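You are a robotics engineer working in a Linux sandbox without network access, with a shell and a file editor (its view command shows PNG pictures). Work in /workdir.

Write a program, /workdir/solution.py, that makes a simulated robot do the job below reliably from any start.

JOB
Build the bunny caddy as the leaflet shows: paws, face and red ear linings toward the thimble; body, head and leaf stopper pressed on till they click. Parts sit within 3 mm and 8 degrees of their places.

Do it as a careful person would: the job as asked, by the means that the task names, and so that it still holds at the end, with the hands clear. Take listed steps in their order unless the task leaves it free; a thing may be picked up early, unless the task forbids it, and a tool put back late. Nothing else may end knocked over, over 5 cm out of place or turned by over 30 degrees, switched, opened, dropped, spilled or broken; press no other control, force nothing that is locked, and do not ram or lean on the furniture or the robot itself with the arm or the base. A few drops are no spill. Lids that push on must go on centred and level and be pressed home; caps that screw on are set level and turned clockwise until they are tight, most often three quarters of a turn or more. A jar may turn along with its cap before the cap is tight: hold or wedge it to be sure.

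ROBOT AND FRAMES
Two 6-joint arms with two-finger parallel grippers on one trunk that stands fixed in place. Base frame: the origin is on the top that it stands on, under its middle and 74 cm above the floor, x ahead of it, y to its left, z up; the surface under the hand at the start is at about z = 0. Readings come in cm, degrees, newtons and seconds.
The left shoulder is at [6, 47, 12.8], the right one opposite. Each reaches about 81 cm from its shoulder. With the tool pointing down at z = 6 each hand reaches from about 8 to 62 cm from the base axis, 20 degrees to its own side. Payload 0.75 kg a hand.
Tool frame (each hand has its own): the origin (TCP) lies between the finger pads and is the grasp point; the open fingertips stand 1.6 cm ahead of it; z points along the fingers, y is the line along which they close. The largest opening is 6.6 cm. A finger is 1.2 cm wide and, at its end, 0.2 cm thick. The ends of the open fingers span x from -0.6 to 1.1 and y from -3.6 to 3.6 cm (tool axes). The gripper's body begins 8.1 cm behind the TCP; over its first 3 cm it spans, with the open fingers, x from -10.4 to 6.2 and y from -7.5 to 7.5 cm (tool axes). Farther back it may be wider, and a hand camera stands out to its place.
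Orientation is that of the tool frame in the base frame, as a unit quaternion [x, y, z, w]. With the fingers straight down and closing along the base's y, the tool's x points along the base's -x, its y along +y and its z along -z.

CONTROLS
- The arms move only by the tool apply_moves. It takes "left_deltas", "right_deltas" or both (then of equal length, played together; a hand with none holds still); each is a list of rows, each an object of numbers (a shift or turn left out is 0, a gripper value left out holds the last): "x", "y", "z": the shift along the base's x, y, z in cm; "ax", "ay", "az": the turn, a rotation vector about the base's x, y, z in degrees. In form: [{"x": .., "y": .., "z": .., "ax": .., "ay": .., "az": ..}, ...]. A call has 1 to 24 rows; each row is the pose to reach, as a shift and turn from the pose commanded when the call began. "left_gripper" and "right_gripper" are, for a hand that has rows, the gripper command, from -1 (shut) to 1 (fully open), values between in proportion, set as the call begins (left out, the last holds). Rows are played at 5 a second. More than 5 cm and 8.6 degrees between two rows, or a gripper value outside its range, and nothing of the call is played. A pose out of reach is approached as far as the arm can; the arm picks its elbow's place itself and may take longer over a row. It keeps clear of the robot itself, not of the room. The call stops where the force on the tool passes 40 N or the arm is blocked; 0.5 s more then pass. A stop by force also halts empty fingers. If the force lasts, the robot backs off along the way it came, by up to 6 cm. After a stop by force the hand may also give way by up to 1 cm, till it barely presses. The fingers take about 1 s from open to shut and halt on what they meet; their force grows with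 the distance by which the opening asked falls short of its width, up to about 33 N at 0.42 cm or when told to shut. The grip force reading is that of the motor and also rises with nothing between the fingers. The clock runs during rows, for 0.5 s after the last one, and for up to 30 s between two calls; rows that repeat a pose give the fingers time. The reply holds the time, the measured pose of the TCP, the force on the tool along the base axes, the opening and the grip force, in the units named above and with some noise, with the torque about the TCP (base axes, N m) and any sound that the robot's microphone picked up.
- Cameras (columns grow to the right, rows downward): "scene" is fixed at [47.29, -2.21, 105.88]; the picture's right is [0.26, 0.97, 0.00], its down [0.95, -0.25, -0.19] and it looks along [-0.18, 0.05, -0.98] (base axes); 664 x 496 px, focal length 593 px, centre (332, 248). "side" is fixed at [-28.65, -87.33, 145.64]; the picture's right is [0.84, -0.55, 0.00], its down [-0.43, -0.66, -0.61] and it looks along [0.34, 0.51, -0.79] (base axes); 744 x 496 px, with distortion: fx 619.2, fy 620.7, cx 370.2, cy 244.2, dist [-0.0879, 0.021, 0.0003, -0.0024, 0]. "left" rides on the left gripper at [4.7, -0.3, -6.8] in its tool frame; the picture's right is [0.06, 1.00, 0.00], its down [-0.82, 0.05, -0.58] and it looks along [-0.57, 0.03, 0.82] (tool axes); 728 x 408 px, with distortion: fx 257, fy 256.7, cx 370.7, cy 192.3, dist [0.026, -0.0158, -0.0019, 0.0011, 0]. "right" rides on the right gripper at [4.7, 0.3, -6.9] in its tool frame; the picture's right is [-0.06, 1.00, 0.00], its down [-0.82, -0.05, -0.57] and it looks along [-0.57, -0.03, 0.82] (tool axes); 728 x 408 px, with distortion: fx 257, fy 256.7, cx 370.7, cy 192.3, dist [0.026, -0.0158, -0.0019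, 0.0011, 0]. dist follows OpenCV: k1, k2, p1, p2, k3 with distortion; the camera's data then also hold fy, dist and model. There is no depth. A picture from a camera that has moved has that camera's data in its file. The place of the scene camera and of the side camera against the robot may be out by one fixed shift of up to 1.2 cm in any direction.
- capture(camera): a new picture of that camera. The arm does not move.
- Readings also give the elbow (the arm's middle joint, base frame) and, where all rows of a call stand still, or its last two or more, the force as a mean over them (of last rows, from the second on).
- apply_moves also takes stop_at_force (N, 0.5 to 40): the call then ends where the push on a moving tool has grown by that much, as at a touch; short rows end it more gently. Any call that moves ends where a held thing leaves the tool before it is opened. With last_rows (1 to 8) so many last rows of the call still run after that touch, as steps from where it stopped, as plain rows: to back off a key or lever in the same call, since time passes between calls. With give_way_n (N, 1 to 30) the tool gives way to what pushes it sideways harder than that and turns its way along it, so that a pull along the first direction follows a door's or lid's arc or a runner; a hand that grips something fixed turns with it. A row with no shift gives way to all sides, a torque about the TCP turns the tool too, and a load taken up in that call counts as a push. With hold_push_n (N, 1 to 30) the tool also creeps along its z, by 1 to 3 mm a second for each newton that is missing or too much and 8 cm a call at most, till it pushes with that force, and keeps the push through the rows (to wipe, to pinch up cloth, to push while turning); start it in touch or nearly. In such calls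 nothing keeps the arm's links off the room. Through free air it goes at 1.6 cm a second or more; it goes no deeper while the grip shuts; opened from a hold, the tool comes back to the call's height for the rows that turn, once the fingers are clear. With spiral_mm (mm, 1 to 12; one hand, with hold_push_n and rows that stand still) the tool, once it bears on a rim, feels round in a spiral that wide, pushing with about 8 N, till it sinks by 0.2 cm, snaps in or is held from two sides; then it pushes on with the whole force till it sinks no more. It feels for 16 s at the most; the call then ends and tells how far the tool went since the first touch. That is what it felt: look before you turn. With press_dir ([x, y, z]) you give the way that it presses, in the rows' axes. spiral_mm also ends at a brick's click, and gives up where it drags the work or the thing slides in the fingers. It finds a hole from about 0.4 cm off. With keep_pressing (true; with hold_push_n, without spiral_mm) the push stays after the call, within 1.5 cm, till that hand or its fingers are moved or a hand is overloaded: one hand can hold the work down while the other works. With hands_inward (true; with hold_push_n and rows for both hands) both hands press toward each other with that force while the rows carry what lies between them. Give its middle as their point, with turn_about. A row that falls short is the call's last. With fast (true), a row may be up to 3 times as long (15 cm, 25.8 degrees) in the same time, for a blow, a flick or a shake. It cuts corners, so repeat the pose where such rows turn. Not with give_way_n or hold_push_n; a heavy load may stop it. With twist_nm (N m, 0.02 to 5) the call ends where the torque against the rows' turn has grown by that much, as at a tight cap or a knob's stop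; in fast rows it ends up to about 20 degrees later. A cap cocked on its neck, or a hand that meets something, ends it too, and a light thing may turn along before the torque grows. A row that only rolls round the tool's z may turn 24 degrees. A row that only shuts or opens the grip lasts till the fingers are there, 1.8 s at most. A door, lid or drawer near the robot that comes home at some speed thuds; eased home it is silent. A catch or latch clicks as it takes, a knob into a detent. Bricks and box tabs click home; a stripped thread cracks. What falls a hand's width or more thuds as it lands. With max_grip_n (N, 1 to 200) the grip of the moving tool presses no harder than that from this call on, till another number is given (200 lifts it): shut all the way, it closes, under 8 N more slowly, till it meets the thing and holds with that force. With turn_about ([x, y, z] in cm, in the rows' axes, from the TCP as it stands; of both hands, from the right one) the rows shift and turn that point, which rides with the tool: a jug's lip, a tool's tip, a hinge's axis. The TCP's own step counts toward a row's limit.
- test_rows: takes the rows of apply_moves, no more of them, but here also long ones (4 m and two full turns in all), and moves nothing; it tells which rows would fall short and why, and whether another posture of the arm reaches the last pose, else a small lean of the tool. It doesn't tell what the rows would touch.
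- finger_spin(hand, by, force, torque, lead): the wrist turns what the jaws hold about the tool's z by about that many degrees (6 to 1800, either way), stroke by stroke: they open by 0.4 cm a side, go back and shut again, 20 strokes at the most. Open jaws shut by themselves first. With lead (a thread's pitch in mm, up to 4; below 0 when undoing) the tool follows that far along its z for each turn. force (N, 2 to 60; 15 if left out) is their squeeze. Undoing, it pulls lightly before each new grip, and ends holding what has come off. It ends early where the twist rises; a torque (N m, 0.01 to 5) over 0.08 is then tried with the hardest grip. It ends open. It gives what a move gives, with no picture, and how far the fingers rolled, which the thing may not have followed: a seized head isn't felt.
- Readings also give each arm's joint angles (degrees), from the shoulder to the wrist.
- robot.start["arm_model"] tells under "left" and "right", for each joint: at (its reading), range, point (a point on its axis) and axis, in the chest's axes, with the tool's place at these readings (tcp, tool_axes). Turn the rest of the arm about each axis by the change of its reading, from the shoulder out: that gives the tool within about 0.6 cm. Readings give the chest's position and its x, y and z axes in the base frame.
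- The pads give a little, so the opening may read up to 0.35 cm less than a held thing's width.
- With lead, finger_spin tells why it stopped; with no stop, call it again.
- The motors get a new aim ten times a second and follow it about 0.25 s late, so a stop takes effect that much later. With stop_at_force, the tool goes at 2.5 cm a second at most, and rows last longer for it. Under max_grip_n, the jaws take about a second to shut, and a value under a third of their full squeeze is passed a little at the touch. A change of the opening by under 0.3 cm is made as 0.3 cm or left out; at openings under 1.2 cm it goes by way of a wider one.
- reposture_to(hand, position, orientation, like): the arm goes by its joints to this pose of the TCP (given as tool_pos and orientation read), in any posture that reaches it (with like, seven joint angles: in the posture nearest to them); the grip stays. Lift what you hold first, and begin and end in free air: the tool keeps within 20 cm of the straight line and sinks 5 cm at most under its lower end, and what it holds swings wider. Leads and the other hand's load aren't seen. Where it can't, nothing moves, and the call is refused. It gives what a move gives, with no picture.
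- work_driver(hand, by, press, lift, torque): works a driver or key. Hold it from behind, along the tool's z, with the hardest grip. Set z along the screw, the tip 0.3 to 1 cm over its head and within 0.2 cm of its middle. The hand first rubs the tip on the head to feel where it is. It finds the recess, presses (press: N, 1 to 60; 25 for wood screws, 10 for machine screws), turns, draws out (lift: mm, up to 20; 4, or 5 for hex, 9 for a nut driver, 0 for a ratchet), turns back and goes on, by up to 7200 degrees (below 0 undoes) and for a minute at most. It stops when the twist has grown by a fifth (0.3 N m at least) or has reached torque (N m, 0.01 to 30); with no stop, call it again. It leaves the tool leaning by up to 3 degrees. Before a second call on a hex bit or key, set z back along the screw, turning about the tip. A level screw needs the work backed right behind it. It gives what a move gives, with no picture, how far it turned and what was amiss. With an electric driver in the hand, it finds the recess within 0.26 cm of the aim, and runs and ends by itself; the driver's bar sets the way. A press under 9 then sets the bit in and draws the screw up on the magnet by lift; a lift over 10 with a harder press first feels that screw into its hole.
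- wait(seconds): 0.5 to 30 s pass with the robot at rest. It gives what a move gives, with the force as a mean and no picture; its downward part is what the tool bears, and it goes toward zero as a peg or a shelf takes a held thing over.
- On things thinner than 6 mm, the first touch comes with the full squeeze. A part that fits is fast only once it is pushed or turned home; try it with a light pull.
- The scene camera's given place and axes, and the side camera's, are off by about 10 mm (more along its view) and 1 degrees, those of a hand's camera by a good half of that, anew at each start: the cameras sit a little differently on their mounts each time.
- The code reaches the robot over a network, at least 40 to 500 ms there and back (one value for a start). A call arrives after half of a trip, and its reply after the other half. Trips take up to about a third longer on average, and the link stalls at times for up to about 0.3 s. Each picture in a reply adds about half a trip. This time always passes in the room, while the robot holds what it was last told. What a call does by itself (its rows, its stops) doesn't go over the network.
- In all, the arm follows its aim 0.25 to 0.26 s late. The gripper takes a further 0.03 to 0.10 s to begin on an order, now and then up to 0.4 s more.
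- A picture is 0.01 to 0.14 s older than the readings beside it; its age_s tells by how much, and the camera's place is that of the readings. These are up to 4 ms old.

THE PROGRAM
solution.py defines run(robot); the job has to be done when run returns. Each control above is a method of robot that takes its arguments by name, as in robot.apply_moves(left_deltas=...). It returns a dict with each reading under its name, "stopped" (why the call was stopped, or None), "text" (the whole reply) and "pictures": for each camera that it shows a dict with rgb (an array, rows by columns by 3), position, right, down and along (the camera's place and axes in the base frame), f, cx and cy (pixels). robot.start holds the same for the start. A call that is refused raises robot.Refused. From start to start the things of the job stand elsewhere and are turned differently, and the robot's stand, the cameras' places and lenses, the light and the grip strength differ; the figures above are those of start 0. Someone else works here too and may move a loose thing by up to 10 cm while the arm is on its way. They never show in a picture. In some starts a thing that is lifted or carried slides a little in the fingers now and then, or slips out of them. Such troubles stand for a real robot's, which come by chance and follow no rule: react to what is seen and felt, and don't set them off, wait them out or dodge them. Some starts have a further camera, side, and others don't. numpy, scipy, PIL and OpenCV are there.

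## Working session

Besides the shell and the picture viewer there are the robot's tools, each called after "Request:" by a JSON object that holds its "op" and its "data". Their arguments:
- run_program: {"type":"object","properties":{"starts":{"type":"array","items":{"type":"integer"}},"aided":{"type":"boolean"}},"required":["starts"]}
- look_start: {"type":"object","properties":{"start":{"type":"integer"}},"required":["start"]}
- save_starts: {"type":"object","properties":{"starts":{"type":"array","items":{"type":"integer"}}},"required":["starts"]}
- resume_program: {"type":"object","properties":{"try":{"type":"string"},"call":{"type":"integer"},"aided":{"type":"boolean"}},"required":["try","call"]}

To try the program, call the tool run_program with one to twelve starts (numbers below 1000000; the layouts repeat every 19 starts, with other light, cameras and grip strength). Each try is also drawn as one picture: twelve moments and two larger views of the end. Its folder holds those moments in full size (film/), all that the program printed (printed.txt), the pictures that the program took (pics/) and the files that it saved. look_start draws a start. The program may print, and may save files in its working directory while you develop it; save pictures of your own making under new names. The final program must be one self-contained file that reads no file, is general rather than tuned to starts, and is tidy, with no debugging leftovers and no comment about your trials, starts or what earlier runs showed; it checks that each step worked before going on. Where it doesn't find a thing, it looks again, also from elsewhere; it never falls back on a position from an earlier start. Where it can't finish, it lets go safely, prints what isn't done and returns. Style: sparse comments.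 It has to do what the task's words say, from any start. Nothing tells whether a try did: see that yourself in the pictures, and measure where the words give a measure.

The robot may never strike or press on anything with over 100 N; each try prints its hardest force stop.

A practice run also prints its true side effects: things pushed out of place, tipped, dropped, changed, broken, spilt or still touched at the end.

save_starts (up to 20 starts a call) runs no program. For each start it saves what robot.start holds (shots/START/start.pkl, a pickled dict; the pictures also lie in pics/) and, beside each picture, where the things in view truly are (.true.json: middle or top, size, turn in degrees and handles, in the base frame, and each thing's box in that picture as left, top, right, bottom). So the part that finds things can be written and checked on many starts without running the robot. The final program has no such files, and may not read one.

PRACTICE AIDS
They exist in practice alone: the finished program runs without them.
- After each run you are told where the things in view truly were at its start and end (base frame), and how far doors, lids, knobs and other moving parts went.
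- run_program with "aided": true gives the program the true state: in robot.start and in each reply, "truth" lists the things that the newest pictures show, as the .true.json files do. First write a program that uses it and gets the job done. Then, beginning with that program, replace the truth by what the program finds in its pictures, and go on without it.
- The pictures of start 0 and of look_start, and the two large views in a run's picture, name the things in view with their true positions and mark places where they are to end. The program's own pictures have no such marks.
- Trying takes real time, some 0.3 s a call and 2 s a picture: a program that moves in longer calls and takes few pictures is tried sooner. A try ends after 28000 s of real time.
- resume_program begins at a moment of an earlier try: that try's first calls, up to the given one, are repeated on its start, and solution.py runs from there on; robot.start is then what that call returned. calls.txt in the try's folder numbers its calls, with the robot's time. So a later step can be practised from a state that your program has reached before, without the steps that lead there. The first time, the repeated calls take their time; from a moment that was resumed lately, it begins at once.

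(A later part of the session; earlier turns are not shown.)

```bash
cd /workdir && ls -la && cat geo.py kin.py
```

```text
total 356
drwxr-xr-x  7 agent agent   4096 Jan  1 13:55 .
drwxr-xr-x 22 root  root    4096 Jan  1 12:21 ..
-rwxr-xr-x  1 agent agent    446 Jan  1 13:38 build.sh
-rw-r--r--  1 agent agent   9707 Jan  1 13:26 geo.py
-rw-r--r--  1 agent agent   3442 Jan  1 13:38 kin.py
-rw-r--r--  1 agent agent   2986 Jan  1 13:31 lib0.py
-rw-r--r--  1 agent agent 227901 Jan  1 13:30 m1.pkl
-rw-r--r--  1 agent agent   1728 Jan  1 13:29 m1.py
-rw-r--r--  1 agent agent   1184 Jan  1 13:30 m2.py
-rw-r--r--  1 agent agent   2789 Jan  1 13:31 m3.py
-rw-r--r--  1 agent agent   1047 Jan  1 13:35 m4.py
-rw-r--r--  1 agent agent    674 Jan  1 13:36 m5.py
-rw-r--r--  1 agent agent   3010 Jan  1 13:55 m6.py
-rw-r--r--  1 agent agent   4641 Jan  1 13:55 m7.py
-rw-r--r--  1 agent agent    380 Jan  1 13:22 mosaic.py
drwxr-xr-x  2 agent agent   4096 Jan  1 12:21 pics
drwxr-xr-x 10 agent agent   4096 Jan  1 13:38 runs
-rw-r--r--  1 agent agent   4232 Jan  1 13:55 shapes0.py
drwxr-xr-x 21 agent agent   4096 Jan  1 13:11 shots
-rw-r--r--  1 agent agent  16428 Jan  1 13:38 solution.py
drwxr-xr-x  3 agent agent   4096 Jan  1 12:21 start0
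-rw-r--r--  1 agent agent   3313 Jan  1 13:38 survey.py
drwxr-xr-x  2 agent agent   4096 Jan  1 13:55 view
-rw-r--r--  1 agent agent   5488 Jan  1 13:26 vis0.py
import numpy as np
import cv2
from scipy.spatial.transform import Rotation

X_AXIS, Y_AXIS, UP = np.eye(3)


# ---------------------------------------------------------------- poses

def unit(v):
    v = np.asarray(v, float)
    return v / np.maximum(np.linalg.norm(v, axis=-1, keepdims=True), 1e-12)


def turn(vector):
    return cv2.Rodrigues(np.radians(np.asarray(vector, float)))[0]


def turn_of(R):
    return Rotation.from_matrix(R).as_rotvec(degrees=True)


def rx(a):
    return turn([a, 0, 0])


def ry(a):
    return turn([0, a, 0])


def rz(a):
    return turn([0, 0, a])


def pose(p=(0, 0, 0), R=None):
    T = np.eye(4)
    T[:3, 3] = p
    if R is not None:
        T[:3, :3] = R
    return T


def inv(T):
    return pose(-T[:3, :3].T @ T[:3, 3], T[:3, :3].T)


def at(T, points):
    return np.asarray(points, float) @ T[:3, :3].T + T[:3, 3]


def nudged(T, step):
    """T shifted by step[:3] (cm) and turned about its origin by step[3:] (degrees)."""
    return pose(T[:3, 3] + step[:3], turn(step[3:]) @ T[:3, :3])


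def shifted(T, d):
    return pose(T[:3, 3] + d, T[:3, :3])


def offset(A, B):
    """The step that nudges B onto A."""
    return np.r_[A[:3, 3] - B[:3, 3], turn_of(A[:3, :3] @ B[:3, :3].T)]


def angle(a, b):
    return float(np.degrees(np.arccos(np.clip(unit(a) @ unit(b), -1, 1))))


def swing(a, b):
    """The shortest turn that takes direction a to direction b."""
    axis = np.cross(a, b)
    if np.linalg.norm(axis) < 1e-9:
        axis = np.cross(a, [0.3, 0.5, 0.8])
    return turn(unit(axis) * angle(a, b))


def azimuth(v):
    return float(np.degrees(np.arctan2(v[1], v[0])))


def wrap(a):
    return (a + 180) % 360 - 180


def norm(v):
    return np.linalg.norm(v, axis=-1)


# ---------------------------------------------------------------- shapes

NONE, MINT, WOOD, CREAM, BLUE, WHITE, PINK, ROSE, RED, PURPLE, GOLD, ORANGE, GREEN, DARK, BLACK, BROWN, FELT = range(17)


def spaced(length, gap):
    n = max(1, int(round(length / gap)))
    return (np.arange(n) + 0.5) / n


class Lathe:
    """A solid of revolution; rows are (radius, height, paint up to the next row)."""

    def __init__(self, rows, centre=(0, 0), gap=0.22):
        self.r, self.z = np.array([row[:2] for row in rows], float).T
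        self.paint = np.array([row[2] for row in rows[:-1]])
        self.centre = np.array([*centre, 0.0])
        self.gap = gap
        self.dr, self.dz = np.diff(self.r), np.diff(self.z)
        bend = np.abs(wrap(np.diff(np.degrees(np.arctan2(self.dz, self.dr)))))
        rims = np.r_[True, (bend > 40) | (np.diff(self.paint) != 0), True] & (self.r > 0)
        rings = [(r, z, a) for r, z in zip(self.r[rims], self.z[rims])
                 for a in 2 * np.pi * spaced(max(2 * np.pi * round(r, 1), 14 * gap), gap)]
        r, z, a = np.array(rings).reshape(-1, 3).T
        self.rim = np.c_[r * np.cos(a), r * np.sin(a), z]
        self.rim_way = np.c_[-np.sin(a), np.cos(a), 0 * a]
        walls = [(i, s) for i in np.flatnonzero(self.dz > 1e-6)
                 for s in spaced(round(np.hypot(self.dr[i], self.dz[i]), 1), gap)]
        i, s = np.array(walls).reshape(-1, 2).T
        i = i.astype(int)
        self.wall = self.r[i] + s * self.dr[i], self.z[i] + s * self.dz[i], self.dr[i] / self.dz[i]

    def lines(self, eye):
        e = eye - self.centre
        r, z, slope = self.wall
        c = (r + slope * (e[2] - z)) / max(np.hypot(e[0], e[1]), 1e-6)
        half = np.arccos(np.where(np.abs(c) < 1, c, np.nan))
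        points, ways = [self.rim], [self.rim_way]
        for a in (np.arctan2(e[1], e[0]) + half, np.arctan2(e[1], e[0]) - half):
            points.append(np.c_[r * np.cos(a), r * np.sin(a), z])
            ways.append(np.c_[slope * np.cos(a), slope * np.sin(a), 1 + 0 * a])
        return np.vstack(points) + self.centre, np.vstack(ways)

    def cast(self, eye, D):
        e = eye - self.centre
        flat = np.abs(self.dz) < 1e-6
        k = self.dr / np.where(flat, 1, self.dz)
        r0 = self.r[:-1] + k * (e[2] - self.z[:-1])
        dz = D[:, 2:]
        a = (D[:, :2] ** 2).sum(1, keepdims=True) - (k * dz) ** 2
        b = (D[:, :2] @ e[:2])[:, None] - r0 * k * dz
        root = np.sqrt(b * b - a * (e[0] ** 2 + e[1] ** 2 - r0 ** 2))
        t = np.where(flat, (self.z[:-1] - e[2]) / dz, (-b - np.sign(self.dz) * root) / a)
        x, y = e[0] + t * D[:, :1], e[1] + t * D[:, 1:2]
        s = np.where(flat, (np.hypot(x, y) - self.r[:-1]) / self.dr, (e[2] + t * dz - self.z[:-1]) / self.dz)
        t = np.where((s >= 0) & (s <= 1) & (t > 0), t, np.inf)
        i, n = t.argmin(1), np.arange(len(D))
        out = unit(np.c_[x[n, i], y[n, i]])
        return t[n, i], self.paint[i], unit(np.c_[out * self.dz[i, None], -self.dr[i]])


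class Ball:
    """An ellipsoid, cut flat under floor; slots are dark rectangles (x, half length, half width) on its top."""

    def __init__(self, centre, radii, paint, slots=(), floor=None, gap=0.2):
        self.centre, self.radii = np.array(centre, float), np.ones(3) * radii
        self.paint, self.slots, self.floor = paint, slots, floor
        self.around = 2 * np.pi * spaced(max(2 * np.pi * round(self.radii[0], 1), 12 * gap), gap)

    def lines(self, eye):
        e = (eye - self.centre) / self.radii
        d = np.linalg.norm(e)
        u = unit(np.cross(e, [0.31, 0.53, 0.79]))
        v = np.cross(e / d, u)
        c, s = np.cos(self.around)[:, None], np.sin(self.around)[:, None]
        points = [(e / d ** 2 + np.sqrt(1 - 1 / d ** 2) * (c * u + s * v)) * self.radii]
        ways = [(c * v - s * u) * self.radii]
        for x, hx, hy in self.slots:
            for side in (-1, 1):
                long = np.c_[x + hx * np.linspace(-0.8, 0.8, 9), np.full(9, side * hy)]
                short = np.c_[np.full(5, x + side * hx), hy * np.linspace(-0.65, 0.65, 5)]
                for q, way in ((long, X_AXIS), (short, Y_AXIS)):
                    P = np.c_[q, self.radii[2] * np.sqrt(1 - ((q / self.radii[:2]) ** 2).sum(1))]
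                    n = P / self.radii ** 2
                    points.append(P)
                    ways.append(way - UP * (n @ way / n[:, 2])[:, None])
        return np.vstack(points) + self.centre, np.vstack(ways)

    def cast(self, eye, D):
        e, d = (eye - self.centre) / self.radii, D / self.radii
        a, b = (d * d).sum(1), d @ e
        t = (-b - np.sqrt(b * b - a * (e @ e - 1))) / a
        P = eye - self.centre + t[:, None] * D
        paint = np.full(len(D), self.paint)
        for x, hx, hy in self.slots:
            paint[(np.abs(P[:, 0] - x) < hx) & (np.abs(P[:, 1]) < hy) & (P[:, 2] > 0)] = DARK
        if self.floor is not None:
            t[P[:, 2] + self.centre[2] < self.floor] = np.inf
        return np.where(t > 0, t, np.inf), paint, unit(P / self.radii ** 2)


class Slab:
    """A convex outline (anticlockwise, in the xy of frame) drawn out from low to high; holes are (x, y, radius)."""

    def __init__(self, outline, low, high, paint, frame=None, holes=(), gap=0.3):
        frame = np.eye(4) if frame is None else frame
        R = frame[:3, :3]
        A = np.array(outline, float)
        E = np.roll(A, -1, 0) - A
        sides = unit(np.c_[E[:, 1], -E[:, 0], 0 * E[:, 0]])
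        self.normals = np.vstack([sides, UP, -UP]) @ R.T
        self.reach = np.r_[(sides[:, :2] * A).sum(1), high, -low] + self.normals @ frame[:3, 3]
        self.paint, self.holes = paint, holes
        rows = [(*(a + s * e), z, *e, 0) for a, e in zip(A, E) for z in (low, high)
                for s in spaced(round(np.linalg.norm(e), 1), gap)]
        if high - low > gap:
            rows += [(*a, low + s * (high - low), 0, 0, 1) for a in A for s in spaced(round(high - low, 1), gap)]
        rows = np.array(rows)
        self.points, self.ways = at(frame, rows[:, :3]), rows[:, 3:] @ R.T

    def lines(self, eye):
        return self.points, self.ways

    def cast(self, eye, D):
        rate = D @ self.normals.T
        t = (self.reach - self.normals @ eye) / rate
        enter = np.where(rate < 0, t, -np.inf)
        face, first = enter.argmax(1), enter.max(1)
        hit = (first < np.where(rate > 0, t, np.inf).min(1)) & (first > 0)
        for x, y, r in self.holes:
            hit &= norm(eye[:2] + first[:, None] * D[:, :2] - [x, y]) > r
        return np.where(hit, first, np.inf), np.full(len(D), self.paint), self.normals[face]


class Shape:
    def __init__(self, *pieces):
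        self.pieces = pieces

    def lines(self, eye):
        with np.errstate(all='ignore'):
            points, ways = zip(*(piece.lines(eye) for piece in self.pieces))
        return np.vstack(points), np.vstack(ways)

    def cast(self, eye, D):
        with np.errstate(all='ignore'):
            t, paint, normal = map(np.array, zip(*(piece.cast(eye, D) for piece in self.pieces)))
        i, n = t.argmin(0), np.arange(len(D))
        hit = np.isfinite(t[i, n])
        return t[i, n], np.where(hit, paint[i, n], NONE), np.where(hit[:, None], normal[i, n], 0)


def cast_all(things, eye, D):
    """Depth, paint and normal of the nearest of the (shape, pose) things along rays D from eye."""
    best = np.full(len(D), np.inf), np.full(len(D), NONE), np.zeros((len(D), 3))
    for shape, T in things:
        t, paint, normal = shape.cast(at(inv(T), eye), D @ T[:3, :3])
        near = t < best[0]
        best[0][near], best[1][near], best[2][near] = t[near], paint[near], normal[near] @ T[:3, :3].T
    return best


def rounded(w, h, r, n=8):
    return [(sx * (w / 2 - r) + r * np.cos(a), sy * (h / 2 - r) + r * np.sin(a))
            for k, (sx, sy) in enumerate(((1, 1), (-1, 1), (-1, -1), (1, -1)))
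            for a in np.linspace(k * np.pi / 2, (k + 1) * np.pi / 2, n)]
from geo import *


# ---------------------------------------------------------------- kinematics

def spin(axis, degrees):
    a = np.radians(degrees)
    i, j = (axis + 1) % 3, (axis + 2) % 3
    R = np.zeros(np.shape(a) + (3, 3))
    R[..., axis, axis] = 1
    R[..., i, i] = R[..., j, j] = np.cos(a)
    R[..., j, i] = np.sin(a)
    R[..., i, j] = -np.sin(a)
    return R


def poses(p, R):
    T = np.zeros(np.broadcast_shapes(np.shape(p)[:-1], np.shape(R)[:-2]) + (4, 4))
    T[..., :3, :3], T[..., :3, 3], T[..., 3, 3] = R, p, 1
    return T


def leaning(toward, tilt, roll=0):
    """The tool pointing down, leaned by tilt toward that azimuth and rolled about its own z."""
    return spin(2, toward) @ spin(1, 180 - np.asarray(tilt)) @ spin(2, roll)


class Chain:
    """Joints: waist, shoulder, elbow, forearm roll, wrist pitch, tool roll."""

    def __init__(self, model, chest):
        points, at_ = np.array(model['point']), model['at']
        self.side = np.sign(points[1, 1])
        self.signs = np.array([-self.side, 1, 1, -self.side, 1, -self.side])
        self.shoulder = points[1] + np.round(chest, 1)
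        self.upper, self.fore = norm(points[3] - points[1]), norm(points[5] - points[3])
        self.hand = norm(model['tcp'] - points[5])
        self.crank = angle(points[3] - points[1], UP) * np.sign(
            (points[3] - points[1]) @ rz(-self.side * at_[0])[:, 0]) - at_[1]

    def forward(self, q):
        """Tool pose, and a point on and the direction of each joint's axis."""
        q = np.asarray(q, float)
        waist = spin(2, q[..., 0])
        elbow = self.shoulder + self.upper * (waist @ spin(1, q[..., 1] + self.crank))[..., 2]
        fore = waist @ spin(1, q[..., 1] + q[..., 2]) @ spin(2, q[..., 3])
        wrist = elbow + self.fore * fore[..., 2]
        R = fore @ spin(1, q[..., 4]) @ spin(2, q[..., 5])
        shoulder = self.shoulder + 0 * elbow
        points = np.stack([shoulder, shoulder, elbow, wrist, wrist, wrist], -2)
        axes = np.stack([waist[..., 2], waist[..., 1], waist[..., 1], fore[..., 2], fore[..., 1], R[..., 2]], -2)
        return poses(wrist + self.hand * R[..., 2], R), points, axes

    def tool(self, q):
        return self.forward(q)[0]

    def joints(self, T, near=None):
        w = T[..., :3, 3] - self.hand * T[..., :3, 2] - self.shoulder
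        a, b = self.upper, self.fore
        bend = np.arccos(np.clip(((w * w).sum(-1) - a * a - b * b) / (2 * a * b), -1, 1))
        lean = np.arctan2(norm(w[..., :2]), w[..., 2]) - np.arctan2(b * np.sin(bend), a + b * np.cos(bend))
        waist = np.degrees(np.arctan2(w[..., 1], w[..., 0]))
        M = np.swapaxes(spin(2, waist) @ spin(1, np.degrees(lean + bend)), -1, -2) @ T[..., :3, :3]
        q = np.stack([waist, np.degrees(lean) - self.crank, np.degrees(bend) + self.crank,
                      np.degrees(np.arctan2(M[..., 1, 2], M[..., 0, 2])),
                      np.degrees(np.arccos(np.clip(M[..., 2, 2], -1, 1))),
                      np.degrees(np.arctan2(M[..., 2, 1], -M[..., 2, 0]))], -1)
        if near is not None:
            q[..., [0, 3, 5]] = near[[0, 3, 5]] + wrap(q - near)[..., [0, 3, 5]]
        return q

    @staticmethod
    def room(q):
        """Degrees to the nearest joint limit or singular posture."""
        low, high = np.array([-150, -75, 24, -165, 12, -171]), np.array([150, 67, 168, 165, 123, 171])
        return np.minimum(q - low, high - q).min(-1)
```

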